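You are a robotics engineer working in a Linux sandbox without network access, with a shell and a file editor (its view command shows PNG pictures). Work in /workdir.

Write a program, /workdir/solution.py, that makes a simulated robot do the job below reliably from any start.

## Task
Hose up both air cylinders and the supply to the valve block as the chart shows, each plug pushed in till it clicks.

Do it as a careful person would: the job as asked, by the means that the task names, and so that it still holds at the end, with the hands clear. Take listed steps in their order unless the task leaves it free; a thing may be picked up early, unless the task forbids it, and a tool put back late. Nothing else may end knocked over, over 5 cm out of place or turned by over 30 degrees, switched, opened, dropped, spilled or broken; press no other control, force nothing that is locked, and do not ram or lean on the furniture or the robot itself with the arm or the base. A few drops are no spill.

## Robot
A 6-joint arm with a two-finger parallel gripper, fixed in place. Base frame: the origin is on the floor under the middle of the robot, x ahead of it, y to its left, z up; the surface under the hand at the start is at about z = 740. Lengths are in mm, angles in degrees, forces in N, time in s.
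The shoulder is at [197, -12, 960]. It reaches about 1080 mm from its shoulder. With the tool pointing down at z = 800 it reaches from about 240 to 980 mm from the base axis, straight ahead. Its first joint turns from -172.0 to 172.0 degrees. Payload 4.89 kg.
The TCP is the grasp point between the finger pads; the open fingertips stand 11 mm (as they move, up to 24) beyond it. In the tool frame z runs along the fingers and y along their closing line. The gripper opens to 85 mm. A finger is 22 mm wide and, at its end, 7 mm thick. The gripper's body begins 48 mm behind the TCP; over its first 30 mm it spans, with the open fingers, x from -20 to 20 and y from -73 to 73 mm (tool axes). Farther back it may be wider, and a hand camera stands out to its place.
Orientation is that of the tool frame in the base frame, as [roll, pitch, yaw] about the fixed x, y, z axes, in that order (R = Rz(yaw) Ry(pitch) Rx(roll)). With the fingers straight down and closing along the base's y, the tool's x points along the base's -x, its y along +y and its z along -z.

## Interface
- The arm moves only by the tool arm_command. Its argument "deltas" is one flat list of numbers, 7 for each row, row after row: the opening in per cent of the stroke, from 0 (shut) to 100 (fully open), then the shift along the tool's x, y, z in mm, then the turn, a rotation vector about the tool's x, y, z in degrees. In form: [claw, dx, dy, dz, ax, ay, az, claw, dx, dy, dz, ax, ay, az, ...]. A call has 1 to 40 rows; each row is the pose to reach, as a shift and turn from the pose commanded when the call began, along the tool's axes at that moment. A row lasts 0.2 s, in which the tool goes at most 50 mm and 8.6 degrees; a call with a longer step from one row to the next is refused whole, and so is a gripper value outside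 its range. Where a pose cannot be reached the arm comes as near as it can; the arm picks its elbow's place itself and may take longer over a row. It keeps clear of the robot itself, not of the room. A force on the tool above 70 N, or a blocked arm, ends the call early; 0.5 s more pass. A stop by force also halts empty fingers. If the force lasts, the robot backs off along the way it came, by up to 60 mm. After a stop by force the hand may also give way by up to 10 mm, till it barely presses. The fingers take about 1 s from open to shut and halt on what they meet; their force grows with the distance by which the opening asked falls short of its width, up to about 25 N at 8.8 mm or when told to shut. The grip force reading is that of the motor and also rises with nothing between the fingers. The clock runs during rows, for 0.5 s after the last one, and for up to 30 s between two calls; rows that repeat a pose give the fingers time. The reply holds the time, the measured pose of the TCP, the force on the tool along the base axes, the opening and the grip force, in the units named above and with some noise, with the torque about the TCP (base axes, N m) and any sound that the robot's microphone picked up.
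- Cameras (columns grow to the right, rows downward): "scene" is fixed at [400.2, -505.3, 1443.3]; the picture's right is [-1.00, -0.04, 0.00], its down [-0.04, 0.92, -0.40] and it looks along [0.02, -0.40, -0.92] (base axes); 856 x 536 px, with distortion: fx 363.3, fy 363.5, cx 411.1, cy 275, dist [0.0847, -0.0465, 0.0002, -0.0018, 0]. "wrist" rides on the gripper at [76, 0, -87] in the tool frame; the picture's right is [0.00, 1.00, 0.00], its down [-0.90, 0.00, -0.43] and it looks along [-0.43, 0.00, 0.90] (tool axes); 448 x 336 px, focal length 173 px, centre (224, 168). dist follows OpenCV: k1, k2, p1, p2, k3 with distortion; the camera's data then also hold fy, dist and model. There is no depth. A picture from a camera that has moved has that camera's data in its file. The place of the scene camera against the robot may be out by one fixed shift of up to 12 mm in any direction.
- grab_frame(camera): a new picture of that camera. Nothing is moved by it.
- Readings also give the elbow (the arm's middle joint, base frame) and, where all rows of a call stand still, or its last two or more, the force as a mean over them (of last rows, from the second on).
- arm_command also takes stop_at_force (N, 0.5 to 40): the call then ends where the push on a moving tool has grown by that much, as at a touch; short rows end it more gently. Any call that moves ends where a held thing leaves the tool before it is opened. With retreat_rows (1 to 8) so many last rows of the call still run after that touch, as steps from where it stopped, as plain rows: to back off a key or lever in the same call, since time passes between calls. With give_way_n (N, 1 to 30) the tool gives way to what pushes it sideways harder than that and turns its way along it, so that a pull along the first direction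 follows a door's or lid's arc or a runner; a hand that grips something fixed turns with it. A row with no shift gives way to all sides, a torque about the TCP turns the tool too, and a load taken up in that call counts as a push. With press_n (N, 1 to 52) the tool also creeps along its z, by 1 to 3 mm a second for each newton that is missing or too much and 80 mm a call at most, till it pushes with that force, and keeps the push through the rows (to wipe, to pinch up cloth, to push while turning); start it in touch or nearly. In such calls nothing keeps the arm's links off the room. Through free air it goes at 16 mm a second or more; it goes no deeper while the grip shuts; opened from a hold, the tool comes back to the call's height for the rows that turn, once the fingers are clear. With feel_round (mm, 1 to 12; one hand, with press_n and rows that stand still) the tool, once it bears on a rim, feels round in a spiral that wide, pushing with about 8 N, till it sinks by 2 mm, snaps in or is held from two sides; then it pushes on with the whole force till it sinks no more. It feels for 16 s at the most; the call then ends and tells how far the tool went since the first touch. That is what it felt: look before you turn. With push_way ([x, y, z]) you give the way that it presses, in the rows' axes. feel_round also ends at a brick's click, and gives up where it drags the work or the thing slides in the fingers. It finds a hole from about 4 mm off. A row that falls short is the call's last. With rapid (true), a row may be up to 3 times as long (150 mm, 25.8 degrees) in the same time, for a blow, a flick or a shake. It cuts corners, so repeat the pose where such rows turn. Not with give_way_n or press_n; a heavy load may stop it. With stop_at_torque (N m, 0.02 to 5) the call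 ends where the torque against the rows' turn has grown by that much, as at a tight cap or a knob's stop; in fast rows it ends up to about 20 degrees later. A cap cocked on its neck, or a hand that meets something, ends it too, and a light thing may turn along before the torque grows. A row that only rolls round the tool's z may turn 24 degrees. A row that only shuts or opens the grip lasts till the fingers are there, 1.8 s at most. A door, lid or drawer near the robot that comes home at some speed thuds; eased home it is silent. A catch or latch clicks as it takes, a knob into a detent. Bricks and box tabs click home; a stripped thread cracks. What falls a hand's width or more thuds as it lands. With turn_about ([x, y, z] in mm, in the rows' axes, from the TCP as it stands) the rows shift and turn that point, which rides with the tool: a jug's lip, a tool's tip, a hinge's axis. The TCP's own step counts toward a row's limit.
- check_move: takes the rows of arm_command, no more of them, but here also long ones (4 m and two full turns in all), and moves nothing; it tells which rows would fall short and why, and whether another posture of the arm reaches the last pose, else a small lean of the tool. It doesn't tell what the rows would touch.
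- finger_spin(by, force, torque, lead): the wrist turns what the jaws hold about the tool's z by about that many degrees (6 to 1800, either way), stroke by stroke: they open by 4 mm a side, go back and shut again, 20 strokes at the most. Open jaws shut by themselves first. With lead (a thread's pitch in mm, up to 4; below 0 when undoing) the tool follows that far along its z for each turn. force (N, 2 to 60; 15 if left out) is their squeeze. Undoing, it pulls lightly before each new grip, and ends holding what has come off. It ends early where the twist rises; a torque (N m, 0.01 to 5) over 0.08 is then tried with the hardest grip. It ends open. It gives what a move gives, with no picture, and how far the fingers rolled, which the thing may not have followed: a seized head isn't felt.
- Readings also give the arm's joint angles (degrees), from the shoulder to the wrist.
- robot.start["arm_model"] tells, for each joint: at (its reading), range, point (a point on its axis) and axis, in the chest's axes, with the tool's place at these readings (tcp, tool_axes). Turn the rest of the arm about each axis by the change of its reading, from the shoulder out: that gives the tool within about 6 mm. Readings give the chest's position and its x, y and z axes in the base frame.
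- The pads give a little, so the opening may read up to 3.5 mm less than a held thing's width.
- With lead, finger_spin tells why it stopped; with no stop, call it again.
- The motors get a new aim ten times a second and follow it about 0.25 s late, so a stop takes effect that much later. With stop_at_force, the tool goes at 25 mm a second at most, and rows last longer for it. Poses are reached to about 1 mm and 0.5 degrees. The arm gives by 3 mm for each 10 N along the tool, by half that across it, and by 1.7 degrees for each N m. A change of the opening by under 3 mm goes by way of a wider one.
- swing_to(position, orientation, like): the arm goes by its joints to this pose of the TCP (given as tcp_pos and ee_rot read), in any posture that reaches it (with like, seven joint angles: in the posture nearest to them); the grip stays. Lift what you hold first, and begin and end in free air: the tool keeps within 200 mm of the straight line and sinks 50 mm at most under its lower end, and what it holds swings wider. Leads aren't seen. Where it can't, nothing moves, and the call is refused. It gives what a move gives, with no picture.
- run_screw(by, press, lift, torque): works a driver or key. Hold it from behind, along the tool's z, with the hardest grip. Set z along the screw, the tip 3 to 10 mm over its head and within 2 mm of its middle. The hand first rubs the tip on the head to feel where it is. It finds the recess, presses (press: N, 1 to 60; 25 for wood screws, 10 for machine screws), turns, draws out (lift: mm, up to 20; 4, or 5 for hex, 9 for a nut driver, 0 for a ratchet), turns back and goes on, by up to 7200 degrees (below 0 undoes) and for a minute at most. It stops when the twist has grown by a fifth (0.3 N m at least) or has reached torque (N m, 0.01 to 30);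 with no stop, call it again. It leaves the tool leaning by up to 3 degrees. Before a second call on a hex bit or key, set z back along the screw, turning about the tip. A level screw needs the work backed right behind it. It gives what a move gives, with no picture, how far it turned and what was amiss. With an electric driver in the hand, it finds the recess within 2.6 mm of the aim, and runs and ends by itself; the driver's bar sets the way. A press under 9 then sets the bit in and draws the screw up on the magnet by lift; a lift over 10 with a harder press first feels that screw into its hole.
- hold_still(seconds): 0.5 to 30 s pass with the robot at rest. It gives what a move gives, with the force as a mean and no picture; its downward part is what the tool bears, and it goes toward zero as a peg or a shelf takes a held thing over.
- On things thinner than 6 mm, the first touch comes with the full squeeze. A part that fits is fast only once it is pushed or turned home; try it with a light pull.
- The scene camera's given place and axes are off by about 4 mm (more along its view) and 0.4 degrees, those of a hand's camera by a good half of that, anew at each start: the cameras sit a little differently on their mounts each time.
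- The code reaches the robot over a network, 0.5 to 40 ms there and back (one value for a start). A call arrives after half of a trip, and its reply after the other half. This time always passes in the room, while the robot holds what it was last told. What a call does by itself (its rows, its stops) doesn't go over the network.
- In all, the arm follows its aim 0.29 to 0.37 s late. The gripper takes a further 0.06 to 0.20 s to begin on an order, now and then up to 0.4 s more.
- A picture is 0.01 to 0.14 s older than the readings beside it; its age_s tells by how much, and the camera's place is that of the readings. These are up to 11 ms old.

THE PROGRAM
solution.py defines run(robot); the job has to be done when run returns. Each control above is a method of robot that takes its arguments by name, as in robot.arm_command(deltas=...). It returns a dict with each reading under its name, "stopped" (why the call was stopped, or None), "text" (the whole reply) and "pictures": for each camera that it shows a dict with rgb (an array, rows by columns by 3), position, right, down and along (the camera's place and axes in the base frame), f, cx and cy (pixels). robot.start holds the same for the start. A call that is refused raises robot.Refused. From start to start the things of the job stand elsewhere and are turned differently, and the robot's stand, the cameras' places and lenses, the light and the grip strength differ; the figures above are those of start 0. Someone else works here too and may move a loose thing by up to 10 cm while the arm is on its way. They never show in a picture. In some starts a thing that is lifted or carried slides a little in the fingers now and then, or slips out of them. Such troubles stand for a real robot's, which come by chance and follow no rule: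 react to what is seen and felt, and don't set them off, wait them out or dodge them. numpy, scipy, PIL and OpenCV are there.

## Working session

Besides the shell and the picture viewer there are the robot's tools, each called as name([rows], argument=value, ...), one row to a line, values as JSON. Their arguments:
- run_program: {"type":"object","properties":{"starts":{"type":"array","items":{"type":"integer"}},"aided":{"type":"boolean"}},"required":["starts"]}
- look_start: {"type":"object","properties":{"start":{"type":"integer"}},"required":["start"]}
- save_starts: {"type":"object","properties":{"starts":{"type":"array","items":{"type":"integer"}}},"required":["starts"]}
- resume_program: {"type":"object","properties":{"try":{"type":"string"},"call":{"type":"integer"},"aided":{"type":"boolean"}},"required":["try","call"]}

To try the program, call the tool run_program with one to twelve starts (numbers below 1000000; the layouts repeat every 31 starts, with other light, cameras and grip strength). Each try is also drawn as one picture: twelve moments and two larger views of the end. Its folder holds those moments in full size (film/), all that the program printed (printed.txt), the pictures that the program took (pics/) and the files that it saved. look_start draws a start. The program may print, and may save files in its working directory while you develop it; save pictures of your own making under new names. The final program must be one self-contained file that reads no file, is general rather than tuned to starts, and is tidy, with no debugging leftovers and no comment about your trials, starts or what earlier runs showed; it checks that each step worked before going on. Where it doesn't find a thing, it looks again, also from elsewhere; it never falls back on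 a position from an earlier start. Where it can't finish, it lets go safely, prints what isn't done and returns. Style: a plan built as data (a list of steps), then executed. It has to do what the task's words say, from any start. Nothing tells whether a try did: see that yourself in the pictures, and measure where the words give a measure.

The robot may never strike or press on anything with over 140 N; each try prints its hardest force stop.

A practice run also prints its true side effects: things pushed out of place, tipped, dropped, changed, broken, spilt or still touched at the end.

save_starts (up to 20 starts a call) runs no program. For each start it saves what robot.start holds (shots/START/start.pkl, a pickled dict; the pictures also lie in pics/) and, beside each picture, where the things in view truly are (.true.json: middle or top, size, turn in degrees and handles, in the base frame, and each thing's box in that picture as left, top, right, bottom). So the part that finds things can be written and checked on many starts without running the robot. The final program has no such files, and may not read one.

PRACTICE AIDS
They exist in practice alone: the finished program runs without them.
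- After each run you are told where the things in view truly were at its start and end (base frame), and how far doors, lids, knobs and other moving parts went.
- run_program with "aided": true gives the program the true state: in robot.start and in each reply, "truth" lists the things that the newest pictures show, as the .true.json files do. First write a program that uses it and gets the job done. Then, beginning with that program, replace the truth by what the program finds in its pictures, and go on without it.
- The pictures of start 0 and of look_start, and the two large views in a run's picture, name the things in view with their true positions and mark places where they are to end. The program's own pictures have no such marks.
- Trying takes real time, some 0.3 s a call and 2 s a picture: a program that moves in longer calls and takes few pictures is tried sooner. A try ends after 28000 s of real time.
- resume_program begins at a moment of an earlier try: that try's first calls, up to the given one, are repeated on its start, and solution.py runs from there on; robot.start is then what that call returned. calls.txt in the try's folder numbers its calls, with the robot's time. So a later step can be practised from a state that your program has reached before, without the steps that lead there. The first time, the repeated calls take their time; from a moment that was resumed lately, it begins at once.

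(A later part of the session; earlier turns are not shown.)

run_program(starts=[273,250,257,261,263,271,279,252,254,266,276,278])

```text
start 273: the program ran to its end; ended at 1224 s after 669 calls; force stops 0; side effects: none; picture: runs/042_start273/film.png
truly, at the start (base frame, mm): red air hose middle [411.0, -396.0, 744.0]; red hose plug middle [719.0, -380.0, 747.0], turned -20.0 degrees; red hose plug middle [101.0, -406.0, 747.0], turned -15.0 degrees; yellow air hose middle [662.0, -425.0, 744.0]; yellow hose plug middle [884.0, -366.0, 747.0], turned 17.0 degrees; yellow hose plug middle [439.0, -484.0, 747.0], turned 16.0 degrees; yellow air hose middle [397.0, -355.0, 748.0]; yellow hose plug middle [625.0, -374.0, 748.0], turned -104.0 degrees; yellow hose plug middle [169.0, -373.0, 748.0], turned 102.0 degrees; blue air hose middle [735.0, -481.0, 744.0]; blue hose plug middle [895.0, -482.0, 747.0], turned 23.0 degrees; blue hose plug middle [575.0, -480.0, 747.0], turned -44.0 degrees; blue air hose middle [398.0, -376.0, 747.0]; blue hose plug middle [548.0, -431.0, 748.0], turned 155.0 degrees; blue hose plug middle [242.0, -344.0, 748.0], turned 53.0 degrees
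truly, at the end (base frame, mm): red air hose middle [682.0, -379.0, 761.0]; red hose plug middle [500.0, -518.0, 787.0], turned -8.0 degrees; red hose plug middle [860.0, -518.0, 787.0], turned 179.0 degrees; yellow air hose middle [636.0, -405.0, 767.0]; yellow hose plug middle [738.0, -518.0, 787.0], turned -96.0 degrees; yellow hose plug middle [534.0, -518.0, 787.0], turned 179.0 degrees; yellow air hose middle [364.0, -404.0, 767.0]; yellow hose plug middle [466.0, -518.0, 787.0], turned -180.0 degrees; yellow hose plug middle [262.0, -517.0, 787.0], turned 179.0 degrees; blue air hose middle [395.0, -430.0, 779.0]; blue hose plug middle [432.0, -518.0, 787.0], turned 0.0 degrees; blue hose plug middle [358.0, -518.0, 787.0], turned 12.0 degrees; blue air hose middle [605.0, -430.0, 778.0]; blue hose plug middle [642.0, -518.0, 787.0], turned 8.0 degrees; blue hose plug middle [568.0, -518.0, 787.0], turned 172.0 degrees
Setback with the yellow hose from valve B2 to cylinder B2: no plug of that hose is clearly in sight.
Setback with the yellow hose from valve B2 to cylinder B2: it slipped out of the fingers.
All five hoses are plugged in at both ends.

start 250: the program ran to its end; ended at 1188 s after 688 calls; force stops 0; side effects: none; picture: runs/042_start250/film.png
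truly, at the start (base frame, mm): red air hose middle [536.0, -359.0, 743.0]; red hose plug middle [851.0, -369.0, 747.0], turned 5.0 degrees; red hose plug middle [221.0, -349.0, 747.0], turned -1.0 degrees; yellow air hose middle [669.0, -463.0, 744.0]; yellow hose plug middle [898.0, -476.0, 747.0], turned 3.0 degrees; yellow hose plug middle [439.0, -450.0, 747.0], turned 0.0 degrees; yellow air hose middle [466.0, -386.0, 745.0]; yellow hose plug middle [693.0, -351.0, 748.0], turned -169.0 degrees; yellow hose plug middle [238.0, -413.0, 747.0], turned 9.0 degrees; blue air hose middle [530.0, -517.0, 744.0]; blue hose plug middle [690.0, -504.0, 747.0], turned 4.0 degrees; blue hose plug middle [371.0, -529.0, 747.0], turned 4.0 degrees; blue air hose middle [206.0, -500.0, 744.0]; blue hose plug middle [365.0, -481.0, 747.0], turned 6.0 degrees; blue hose plug middle [47.0, -519.0, 747.0], turned 6.0 degrees
truly, at the end (base frame, mm): red air hose middle [632.0, -429.0, 761.0]; red hose plug middle [810.0, -568.0, 787.0], turned 0.0 degrees; red hose plug middle [450.0, -568.0, 787.0], turned 29.0 degrees; yellow air hose middle [314.0, -455.0, 766.0]; yellow hose plug middle [416.0, -568.0, 787.0], turned -174.0 degrees; yellow hose plug middle [212.0, -568.0, 787.0], turned 73.0 degrees; yellow air hose middle [586.0, -455.0, 767.0]; yellow hose plug middle [688.0, -568.0, 787.0], turned -175.0 degrees; yellow hose plug middle [484.0, -568.0, 787.0], turned 179.0 degrees; blue air hose middle [554.0, -480.0, 780.0]; blue hose plug middle [592.0, -568.0, 787.0], turned -179.0 degrees; blue hose plug middle [518.0, -568.0, 787.0], turned -178.0 degrees; blue air hose middle [347.0, -480.0, 780.0]; blue hose plug middle [308.0, -568.0, 787.0], turned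 -168.0 degrees; blue hose plug middle [382.0, -568.0, 787.0], turned -123.0 degrees
Setback with the yellow hose from valve B2 to cylinder B2: it slipped out of the fingers.
All five hoses are plugged in at both ends.

start 257: the program ran to its end; ended at 1104 s after 626 calls; force stops 0; side effects: none; picture: runs/042_start257/film.png
truly, at the start (base frame, mm): red air hose middle [545.0, -310.0, 743.0]; red hose plug middle [859.0, -311.0, 747.0], turned 3.0 degrees; red hose plug middle [230.0, -319.0, 747.0], turned 8.0 degrees; yellow air hose middle [547.0, -351.0, 746.0]; yellow hose plug middle [773.0, -393.0, 748.0], turned -102.0 degrees; yellow hose plug middle [319.0, -323.0, 747.0], turned 89.0 degrees; yellow air hose middle [407.0, -339.0, 745.0]; yellow hose plug middle [627.0, -280.0, 748.0], turned -70.0 degrees; yellow hose plug middle [178.0, -356.0, 747.0], turned 92.0 degrees; blue air hose middle [681.0, -433.0, 744.0]; blue hose plug middle [836.0, -393.0, 747.0], turned 22.0 degrees; blue hose plug middle [525.0, -470.0, 747.0], turned 16.0 degrees; blue air hose middle [175.0, -511.0, 744.0]; blue hose plug middle [328.0, -465.0, 747.0], turned 16.0 degrees; blue hose plug middle [21.0, -558.0, 747.0], turned 17.0 degrees
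truly, at the end (base frame, mm): red air hose middle [632.0, -378.0, 761.0]; red hose plug middle [810.0, -518.0, 787.0], turned -2.0 degrees; red hose plug middle [450.0, -518.0, 787.0], turned 158.0 degrees; yellow air hose middle [586.0, -404.0, 768.0]; yellow hose plug middle [688.0, -518.0, 787.0], turned -180.0 degrees; yellow hose plug middle [484.0, -518.0, 787.0], turned 180.0 degrees; yellow air hose middle [314.0, -404.0, 768.0]; yellow hose plug middle [416.0, -518.0, 787.0], turned 180.0 degrees; yellow hose plug middle [212.0, -518.0, 787.0], turned 180.0 degrees; blue air hose middle [555.0, -430.0, 780.0]; blue hose plug middle [592.0, -518.0, 787.0], turned -168.0 degrees; blue hose plug middle [518.0, -518.0, 787.0], turned 179.0 degrees; blue air hose middle [347.0, -430.0, 779.0]; blue hose plug middle [308.0, -518.0, 787.0], turned -62.0 degrees; blue hose plug middle [382.0, -518.0, 787.0], turned 5.0 degrees
All five hoses are plugged in at both ends.

start 261: the program ran to its end; ended at 1128 s after 662 calls; force stops 0; side effects: none; picture: runs/042_start261/film.png
truly, at the start (base frame, mm): red air hose middle [534.0, -479.0, 743.0]; red hose plug middle [838.0, -400.0, 747.0], turned 19.0 degrees; red hose plug middle [228.0, -556.0, 747.0], turned 19.0 degrees; yellow air hose middle [556.0, -429.0, 746.0]; yellow hose plug middle [766.0, -506.0, 748.0], turned 144.0 degrees; yellow hose plug middle [329.0, -416.0, 747.0], turned 4.0 degrees; yellow air hose middle [336.0, -437.0, 745.0]; yellow hose plug middle [566.0, -434.0, 747.0], turned 94.0 degrees; yellow hose plug middle [106.0, -431.0, 747.0], turned -93.0 degrees; blue air hose middle [622.0, -567.0, 744.0]; blue hose plug middle [781.0, -553.0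, 747.0], turned 5.0 degrees; blue hose plug middle [462.0, -580.0, 747.0], turned 4.0 degrees; blue air hose middle [253.0, -486.0, 744.0]; blue hose plug middle [410.0, -458.0, 747.0], turned 7.0 degrees; blue hose plug middle [99.0, -529.0, 747.0], turned 25.0 degrees
truly, at the end (base frame, mm): red air hose middle [582.0, -479.0, 761.0]; red hose plug middle [760.0, -618.0, 787.0], turned -2.0 degrees; red hose plug middle [400.0, -618.0, 787.0], turned 163.0 degrees; yellow air hose middle [536.0, -505.0, 766.0]; yellow hose plug middle [434.0, -618.0, 787.0], turned -2.0 degrees; yellow hose plug middle [638.0, -618.0, 787.0], turned 16.0 degrees; yellow air hose middle [263.0, -506.0, 766.0]; yellow hose plug middle [366.0, -618.0, 786.0], turned -1.0 degrees; yellow hose plug middle [162.0, -618.0, 787.0], turned 0.0 degrees; blue air hose middle [507.0, -530.0, 780.0]; blue hose plug middle [468.0, -618.0, 787.0], turned -160.0 degrees; blue hose plug middle [542.0, -618.0, 787.0], turned 1.0 degrees; blue air hose middle [297.0, -530.0, 779.0]; blue hose plug middle [332.0, -618.0, 787.0], turned -92.0 degrees; blue hose plug middle [258.0, -618.0, 787.0], turned 9.0 degrees
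Setback with the yellow hose from valve B1 to cylinder B1: something is in the fingers' way.
All five hoses are plugged in at both ends.

start 263: the program ran to its end; ended at 1163 s after 659 calls; force stops 0; side effects: none; picture: runs/042_start263/film.png
truly, at the start (base frame, mm): red air hose middle [700.0, -287.0, 743.0]; red hose plug middle [1014.0, -268.0, 747.0], turned 6.0 degrees; red hose plug middle [385.0, -306.0, 747.0], turned 5.0 degrees; yellow air hose middle [575.0, -458.0, 745.0]; yellow hose plug middle [805.0, -462.0, 747.0], turned 5.0 degrees; yellow hose plug middle [350.0, -420.0, 748.0], turned 164.0 degrees; yellow air hose middle [603.0, -356.0, 744.0]; yellow hose plug middle [833.0, -367.0, 747.0], turned 3.0 degrees; yellow hose plug middle [374.0, -344.0, 747.0], turned 0.0 degrees; blue air hose middle [860.0, -473.0, 744.0]; blue hose plug middle [1018.0, -446.0, 747.0], turned 5.0 degrees; blue hose plug middle [702.0, -500.0, 747.0], turned 12.0 degrees; blue air hose middle [323.0, -464.0, 744.0]; blue hose plug middle [468.0, -397.0, 747.0], turned 25.0 degrees; blue hose plug middle [171.0, -513.0, 747.0], turned 11.0 degrees
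truly, at the end (base frame, mm): red air hose middle [782.0, -379.0, 761.0]; red hose plug middle [600.0, -518.0, 787.0], turned -178.0 degrees; red hose plug middle [960.0, -518.0, 787.0], turned 180.0 degrees; yellow air hose middle [464.0, -405.0, 766.0]; yellow hose plug middle [362.0, -518.0, 787.0], turned -3.0 degrees; yellow hose plug middle [566.0, -518.0, 787.0], turned 142.0 degrees; yellow air hose middle [736.0, -405.0, 767.0]; yellow hose plug middle [838.0, -518.0, 787.0], turned 0.0 degrees; yellow hose plug middle [634.0, -518.0, 787.0], turned 177.0 degrees; blue air hose middle [493.0, -430.0, 787.0]; blue hose plug middle [532.0, -518.0, 787.0], turned 148.0 degrees; blue hose plug middle [458.0, -518.0, 787.0], turned -2.0 degrees; blue air hose middle [707.0, -430.0, 779.0]; blue hose plug middle [742.0, -518.0, 787.0], turned 170.0 degrees; blue hose plug middle [668.0, -518.0, 787.0], turned 107.0 degrees
All five hoses are plugged in at both ends.

start 271: the program ran to its end; ended at 1383 s after 756 calls; force stops 0; side effects: none; picture: runs/042_start271/film.png
truly, at the start (base frame, mm): red air hose middle [466.0, -280.0, 743.0]; red hose plug middle [781.0, -284.0, 747.0], turned 1.0 degrees; red hose plug middle [151.0, -275.0, 747.0], turned 1.0 degrees; yellow air hose middle [657.0, -334.0, 744.0]; yellow hose plug middle [887.0, -344.0, 747.0], turned 1.0 degrees; yellow hose plug middle [427.0, -324.0, 747.0], turned 0.0 degrees; yellow air hose middle [348.0, -466.0, 749.0]; yellow hose plug middle [478.0, -645.0, 748.0], turned 26.0 degrees; yellow hose plug middle [154.0, -357.0, 747.0], turned -108.0 degrees; blue air hose middle [726.0, -373.0, 744.0]; blue hose plug middle [886.0, -383.0, 747.0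], turned -4.0 degrees; blue hose plug middle [567.0, -356.0, 747.0], turned -11.0 degrees; blue air hose middle [436.0, -471.0, 744.0]; blue hose plug middle [596.0, -472.0, 747.0], turned -2.0 degrees; blue hose plug middle [276.0, -471.0, 747.0], turned -3.0 degrees
truly, at the end (base frame, mm): red air hose middle [733.0, -379.0, 761.0]; red hose plug middle [910.0, -518.0, 787.0], turned -1.0 degrees; red hose plug middle [550.0, -518.0, 787.0], turned 18.0 degrees; yellow air hose middle [687.0, -405.0, 766.0]; yellow hose plug middle [788.0, -518.0, 787.0], turned -24.0 degrees; yellow hose plug middle [584.0, -518.0, 787.0], turned 179.0 degrees; yellow air hose middle [414.0, -406.0, 767.0]; yellow hose plug middle [516.0, -518.0, 787.0], turned 0.0 degrees; yellow hose plug middle [312.0, -518.0, 787.0], turned 1.0 degrees; blue air hose middle [444.0, -430.0, 780.0]; blue hose plug middle [482.0, -518.0, 787.0], turned -82.0 degrees; blue hose plug middle [408.0, -518.0, 787.0], turned -177.0 degrees; blue air hose middle [658.0, -430.0, 779.0]; blue hose plug middle [692.0, -518.0, 787.0], turned -93.0 degrees; blue hose plug middle [618.0, -518.0, 787.0], turned 125.0 degrees
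Setback with the yellow hose from valve B2 to cylinder B2: the hose is caught.
Setback with the yellow hose from valve B2 to cylinder B2: the hose is caught.
All five hoses are plugged in at both ends.

start 279: the program ran to its end; ended at 1350 s after 757 calls; force stops 0; side effects: none; picture: runs/042_start279/film.png
truly, at the start (base frame, mm): red air hose middle [568.0, -346.0, 743.0]; red hose plug middle [883.0, -350.0, 747.0], turned 1.0 degrees; red hose plug middle [253.0, -342.0, 747.0], turned 1.0 degrees; yellow air hose middle [605.0, -377.0, 744.0]; yellow hose plug middle [834.0, -387.0, 747.0], turned 0.0 degrees; yellow hose plug middle [375.0, -366.0, 747.0], turned 0.0 degrees; yellow air hose middle [492.0, -470.0, 744.0]; yellow hose plug middle [717.0, -438.0, 747.0], turned 4.0 degrees; yellow hose plug middle [284.0, -559.0, 747.0], turned 43.0 degrees; blue air hose middle [699.0, -534.0, 744.0]; blue hose plug middle [859.0, -518.0, 747.0], turned 5.0 degrees; blue hose plug middle [540.0, -549.0, 747.0], turned 5.0 degrees; blue air hose middle [230.0, -596.0, 798.0]; blue hose plug middle [336.0, -688.0, 760.0], turned -22.0 degrees; blue hose plug middle [117.0, -501.0, 752.0], turned -76.0 degrees
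truly, at the end (base frame, mm): red air hose middle [682.0, -429.0, 761.0]; red hose plug middle [860.0, -568.0, 787.0], turned -1.0 degrees; red hose plug middle [500.0, -568.0, 787.0], turned 3.0 degrees; yellow air hose middle [364.0, -455.0, 765.0]; yellow hose plug middle [262.0, -568.0, 787.0], turned -47.0 degrees; yellow hose plug middle [466.0, -568.0, 787.0], turned 10.0 degrees; yellow air hose middle [637.0, -455.0, 766.0]; yellow hose plug middle [738.0, -568.0, 787.0], turned -110.0 degrees; yellow hose plug middle [534.0, -568.0, 787.0], turned 173.0 degrees; blue air hose middle [395.0, -480.0, 778.0]; blue hose plug middle [432.0, -568.0, 787.0], turned -7.0 degrees; blue hose plug middle [358.0, -568.0, 787.0], turned 139.0 degrees; blue air hose middle [606.0, -480.0, 786.0]; blue hose plug middle [642.0, -568.0, 787.0], turned 0.0 degrees; blue hose plug middle [568.0, -568.0, 787.0], turned 0.0 degrees
Setback with the blue hose from valve A1 to cylinder A1: something is in the fingers' way.
Setback with the blue hose from valve A1 to cylinder A1: something is in the fingers' way.
All five hoses are plugged in at both ends.

start 252: the program ran to its end; ended at 1131 s after 636 calls; force stops 0; side effects: none; picture: runs/042_start252/film.png
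truly, at the start (base frame, mm): red air hose middle [496.0, -418.0, 743.0]; red hose plug middle [809.0, -452.0, 747.0], turned -5.0 degrees; red hose plug middle [183.0, -385.0, 747.0], turned 0.0 degrees; yellow air hose middle [540.0, -397.0, 746.0]; yellow hose plug middle [770.0, -387.0, 747.0], turned 5.0 degrees; yellow hose plug middle [313.0, -429.0, 748.0], turned -166.0 degrees; yellow air hose middle [547.0, -491.0, 744.0]; yellow hose plug middle [776.0, -517.0, 747.0], turned -2.0 degrees; yellow hose plug middle [319.0, -466.0, 747.0], turned -4.0 degrees; blue air hose middle [730.0, -482.0, 744.0]; blue hose plug middle [888.0, -508.0, 747.0], turned -10.0 degrees; blue hose plug middle [573.0, -457.0, 747.0], turned -8.0 degrees; blue air hose middle [393.0, -522.0, 744.0]; blue hose plug middle [553.0, -512.0, 747.0], turned 2.0 degrees; blue hose plug middle [234.0, -531.0, 747.0], turned 5.0 degrees
truly, at the end (base frame, mm): red air hose middle [732.0, -429.0, 761.0]; red hose plug middle [550.0, -568.0, 787.0], turned -176.0 degrees; red hose plug middle [910.0, -568.0, 787.0], turned 180.0 degrees; yellow air hose middle [687.0, -455.0, 767.0]; yellow hose plug middle [788.0, -568.0, 787.0], turned -1.0 degrees; yellow hose plug middle [584.0, -568.0, 787.0], turned 168.0 degrees; yellow air hose middle [414.0, -455.0, 766.0]; yellow hose plug middle [516.0, -568.0, 787.0], turned -174.0 degrees; yellow hose plug middle [312.0, -568.0, 787.0], turned 29.0 degrees; blue air hose middle [447.0, -480.0, 779.0]; blue hose plug middle [482.0, -568.0, 787.0], turned -121.0 degrees; blue hose plug middle [408.0, -568.0, 787.0], turned -157.0 degrees; blue air hose middle [657.0, -480.0, 781.0]; blue hose plug middle [692.0, -568.0, 787.0],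 turned -172.0 degrees; blue hose plug middle [618.0, -568.0, 787.0], turned -21.0 degrees
All five hoses are plugged in at both ends.

start 254: the program ran to its end; ended at 1252 s after 712 calls; force stops 0; side effects: none; picture: runs/042_start254/film.png
truly, at the start (base frame, mm): red air hose middle [550.0, -390.0, 743.0]; red hose plug middle [864.0, -380.0, 747.0], turned 3.0 degrees; red hose plug middle [236.0, -391.0, 747.0], turned -10.0 degrees; yellow air hose middle [586.0, -343.0, 744.0]; yellow hose plug middle [815.0, -334.0, 747.0], turned 8.0 degrees; yellow hose plug middle [362.0, -305.0, 747.0], turned -22.0 degrees; yellow air hose middle [373.0, -539.0, 744.0]; yellow hose plug middle [603.0, -530.0, 747.0], turned 5.0 degrees; yellow hose plug middle [143.0, -548.0, 747.0], turned 4.0 degrees; blue air hose middle [692.0, -510.0, 744.0]; blue hose plug middle [852.0, -516.0, 747.0], turned -3.0 degrees; blue hose plug middle [532.0, -503.0, 747.0], turned -2.0 degrees; blue air hose middle [321.0, -435.0, 744.0]; blue hose plug middle [480.0, -459.0, 747.0], turned -9.0 degrees; blue hose plug middle [163.0, -411.0, 747.0], turned -9.0 degrees; hose chart middle [432.0, -851.0, 873.0], turned -166.0 degrees
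truly, at the end (base frame, mm): red air hose middle [632.0, -428.0, 761.0]; red hose plug middle [810.0, -568.0, 787.0], turned -1.0 degrees; red hose plug middle [450.0, -568.0, 787.0], turned 177.0 degrees; yellow air hose middle [314.0, -455.0, 767.0]; yellow hose plug middle [416.0, -568.0, 787.0], turned -175.0 degrees; yellow hose plug middle [212.0, -568.0, 787.0], turned -148.0 degrees; yellow air hose middle [588.0, -457.0, 763.0]; yellow hose plug middle [484.0, -568.0, 787.0], turned -2.0 degrees; yellow hose plug middle [688.0, -568.0, 787.0], turned 105.0 degrees; blue air hose middle [554.0, -480.0, 779.0]; blue hose plug middle [518.0, -568.0, 787.0], turned -5.0 degrees; blue hose plug middle [592.0, -568.0, 787.0], turned 20.0 degrees; blue air hose middle [345.0, -480.0, 779.0]; blue hose plug middle [382.0, -568.0, 787.0], turned -160.0 degrees; blue hose plug middle [308.0, -568.0, 787.0], turned 128.0 degrees
Setback with the yellow hose from valve B1 to cylinder B1: something is in the fingers' way.
Setback with the yellow hose from valve B1 to cylinder B1: something is in the fingers' way.
All five hoses are plugged in at both ends.

start 266: the program ran to its end; ended at 1211 s after 677 calls; force stops 0; side effects: none; picture: runs/042_start266/film.png
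truly, at the start (base frame, mm): red air hose middle [362.0, -356.0, 743.0]; red hose plug middle [673.0, -389.0, 747.0], turned 9.0 degrees; red hose plug middle [50.0, -329.0, 747.0], turned 5.0 degrees; yellow air hose middle [510.0, -327.0, 746.0]; yellow hose plug middle [735.0, -351.0, 747.0], turned -108.0 degrees; yellow hose plug middle [289.0, -372.0, 748.0], turned 116.0 degrees; yellow air hose middle [398.0, -429.0, 744.0]; yellow hose plug middle [621.0, -486.0, 747.0], turned -8.0 degrees; yellow hose plug middle [176.0, -371.0, 747.0], turned -13.0 degrees; blue air hose middle [677.0, -429.0, 744.0]; blue hose plug middle [836.0, -415.0, 747.0], turned 7.0 degrees; blue hose plug middle [517.0, -436.0, 747.0], turned -1.0 degrees; blue air hose middle [286.0, -373.0, 750.0]; blue hose plug middle [441.0, -395.0, 748.0], turned -90.0 degrees; blue hose plug middle [150.0, -296.0, 748.0], turned 53.0 degrees; hose chart middle [323.0, -793.0, 873.0], turned -178.0 degrees
truly, at the end (base frame, mm): red air hose middle [632.0, -378.0, 761.0]; red hose plug middle [450.0, -518.0, 787.0], turned 5.0 degrees; red hose plug middle [810.0, -518.0, 787.0], turned 56.0 degrees; yellow air hose middle [586.0, -405.0, 767.0]; yellow hose plug middle [688.0, -518.0, 787.0], turned -180.0 degrees; yellow hose plug middle [484.0, -518.0, 787.0], turned 180.0 degrees; yellow air hose middle [315.0, -405.0, 766.0]; yellow hose plug middle [416.0, -518.0, 787.0], turned -4.0 degrees; yellow hose plug middle [212.0, -518.0, 787.0], turned 173.0 degrees; blue air hose middle [347.0, -430.0, 780.0]; blue hose plug middle [308.0, -518.0, 787.0], turned 178.0 degrees; blue hose plug middle [382.0, -518.0, 787.0], turned -4.0 degrees; blue air hose middle [553.0,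 -429.0, 781.0]; blue hose plug middle [592.0, -518.0, 787.0], turned 180.0 degrees; blue hose plug middle [518.0, -518.0, 787.0], turned -180.0 degrees
Setback with the yellow hose from valve B2 to cylinder B2: it slipped out of the fingers.
All five hoses are plugged in at both ends.

start 276: the program ran to its end; ended at 1120 s after 636 calls; force stops 0; side effects: none; picture: runs/042_start276/film.png
truly, at the start (base frame, mm): red air hose middle [442.0, -340.0, 743.0]; red hose plug middle [756.0, -325.0, 747.0], turned 5.0 degrees; red hose plug middle [127.0, -356.0, 747.0], turned 3.0 degrees; yellow air hose middle [502.0, -480.0, 744.0]; yellow hose plug middle [722.0, -414.0, 747.0], turned 16.0 degrees; yellow hose plug middle [280.0, -542.0, 747.0], turned 10.0 degrees; yellow air hose middle [395.0, -425.0, 744.0]; yellow hose plug middle [622.0, -410.0, 747.0], turned 21.0 degrees; yellow hose plug middle [169.0, -392.0, 747.0], turned -11.0 degrees; blue air hose middle [701.0, -477.0, 744.0]; blue hose plug middle [852.0, -425.0, 747.0], turned 19.0 degrees; blue hose plug middle [550.0, -529.0, 747.0], turned 18.0 degrees; blue air hose middle [166.0, -530.0, 744.0]; blue hose plug middle [316.0, -477.0, 747.0], turned 27.0 degrees; blue hose plug middle [10.0, -564.0, 747.0], turned 5.0 degrees
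truly, at the end (base frame, mm): red air hose middle [632.0, -429.0, 761.0]; red hose plug middle [810.0, -568.0, 787.0], turned -2.0 degrees; red hose plug middle [450.0, -568.0, 787.0], turned 110.0 degrees; yellow air hose middle [586.0, -456.0, 764.0]; yellow hose plug middle [688.0, -568.0, 787.0], turned -7.0 degrees; yellow hose plug middle [484.0, -568.0, 787.0], turned 92.0 degrees; yellow air hose middle [314.0, -455.0, 765.0]; yellow hose plug middle [416.0, -568.0, 787.0], turned -174.0 degrees; yellow hose plug middle [212.0, -568.0, 787.0], turned 88.0 degrees; blue air hose middle [557.0, -480.0, 779.0]; blue hose plug middle [518.0, -568.0, 787.0], turned -41.0 degrees; blue hose plug middle [592.0, -568.0, 787.0], turned 1.0 degrees; blue air hose middle [347.0, -480.0, 779.0]; blue hose plug middle [308.0, -568.0, 787.0], turned -49.0 degrees; blue hose plug middle [382.0, -568.0, 787.0], turned 6.0 degrees; hose chart middle [484.0, -785.0, 873.0], turned 179.0 degrees
All five hoses are plugged in at both ends.

start 278: the program ran to its end; ended at 1154 s after 625 calls; force stops 0; side effects: none; picture: runs/042_start278/film.png
truly, at the start (base frame, mm): red air hose middle [492.0, -396.0, 743.0]; red hose plug middle [806.0, -365.0, 747.0], turned 7.0 degrees; red hose plug middle [179.0, -426.0, 747.0], turned 7.0 degrees; yellow air hose middle [555.0, -540.0, 744.0]; yellow hose plug middle [779.0, -487.0, 747.0], turned 16.0 degrees; yellow hose plug middle [331.0, -591.0, 747.0], turned 15.0 degrees; yellow air hose middle [426.0, -484.0, 748.0]; yellow hose plug middle [610.0, -354.0, 748.0], turned -137.0 degrees; yellow hose plug middle [211.0, -551.0, 747.0], turned -38.0 degrees; blue air hose middle [746.0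, -577.0, 744.0]; blue hose plug middle [904.0, -554.0, 747.0], turned 8.0 degrees; blue hose plug middle [588.0, -600.0, 747.0], turned 8.0 degrees; blue air hose middle [290.0, -549.0, 744.0]; blue hose plug middle [438.0, -488.0, 747.0], turned 24.0 degrees; blue hose plug middle [136.0, -592.0, 747.0], turned 13.0 degrees
truly, at the end (base frame, mm): red air hose middle [683.0, -479.0, 761.0]; red hose plug middle [860.0, -618.0, 787.0], turned 0.0 degrees; red hose plug middle [500.0, -618.0, 787.0], turned 0.0 degrees; yellow air hose middle [364.0, -505.0, 766.0]; yellow hose plug middle [262.0, -618.0, 787.0], turned -163.0 degrees; yellow hose plug middle [466.0, -618.0, 787.0], turned -1.0 degrees; yellow air hose middle [636.0, -505.0, 767.0]; yellow hose plug middle [534.0, -618.0, 787.0], turned -13.0 degrees; yellow hose plug middle [738.0, -618.0, 787.0], turned 179.0 degrees; blue air hose middle [394.0, -530.0, 780.0]; blue hose plug middle [432.0, -618.0, 787.0], turned -3.0 degrees; blue hose plug middle [358.0, -618.0, 787.0], turned -114.0 degrees; blue air hose middle [607.0, -530.0, 780.0]; blue hose plug middle [642.0, -618.0, 787.0], turned 180.0 degrees; blue hose plug middle [568.0, -618.0, 787.0], turned 178.0 degrees
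All five hoses are plugged in at both ends.
```

View /workdir/runs/042_start273/film.png

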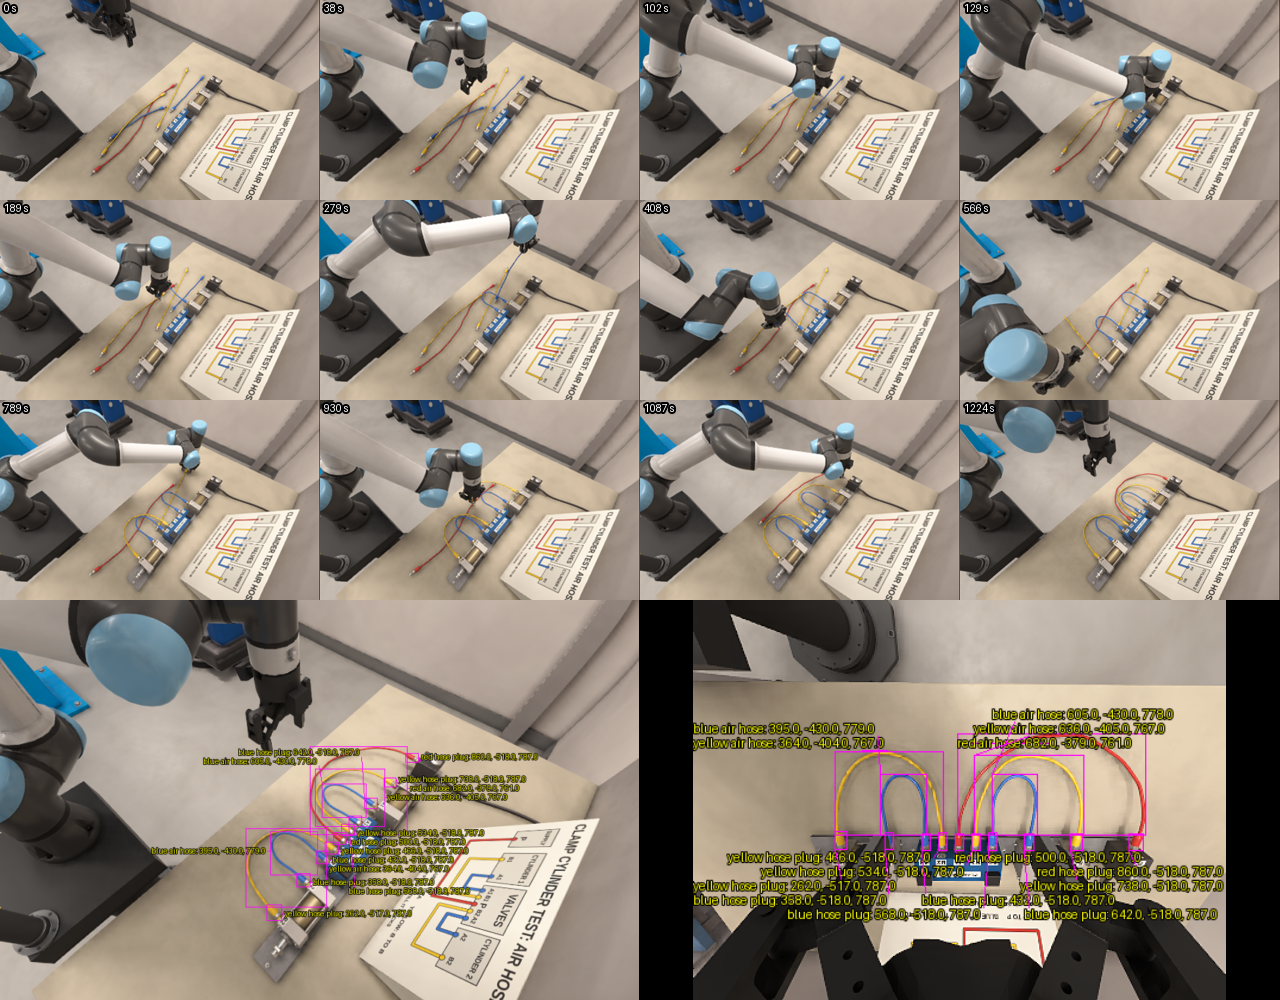

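```bash
cd /workdir && cmp solution.py runs/042_start273/solution.py && cmp solution.py solution_042.py && echo "identical to the tried file"; grep -n "truth\|pickle\|open(\|TODO\|debug" solution.py; grep -n "^import\|^from" solution.py; cat runs/042_*/printed.txt | sed 's/.*: //' | sort | uniq -c; grep -l slipped runs/042_*/printed.txt; python3 - <<'E'
import ast,collections
t=ast.parse(open('solution.py').read())
defs=[n.name for n in ast.walk(t) if isinstance(n,(ast.FunctionDef,ast.ClassDef))]+[x.id for n in t.body if isinstance(n,ast.Assign) for g in n.targets for x in ast.walk(g) if isinstance(x,ast.Name)]
used=collections.Counter([n.id for n in ast.walk(t) if isinstance(n,ast.Name) and isinstance(n.ctx,ast.Load)]+[n.attr for n in ast.walk(t) if isinstance(n,ast.Attribute)])
print('unused:',[d for d in defs if not used[d] and not d.startswith('__') and d!='run'])
E
```

```text
identical to the tried file
7:import itertools
8:from dataclasses import dataclass, field
10:import cv2
11:import numpy as np
12:from scipy import ndimage
13:from scipy.optimize import least_squares
14:from scipy.spatial import cKDTree
15:from scipy.spatial.transform import Rotation
     12 All five hoses are plugged in at both ends.
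      3 it slipped out of the fingers.
      1 no plug of that hose is clearly in sight.
      5 something is in the fingers' way.
      2 the hose is caught.
runs/042_start250/printed.txt
runs/042_start266/printed.txt
runs/042_start273/printed.txt
unused: []
```

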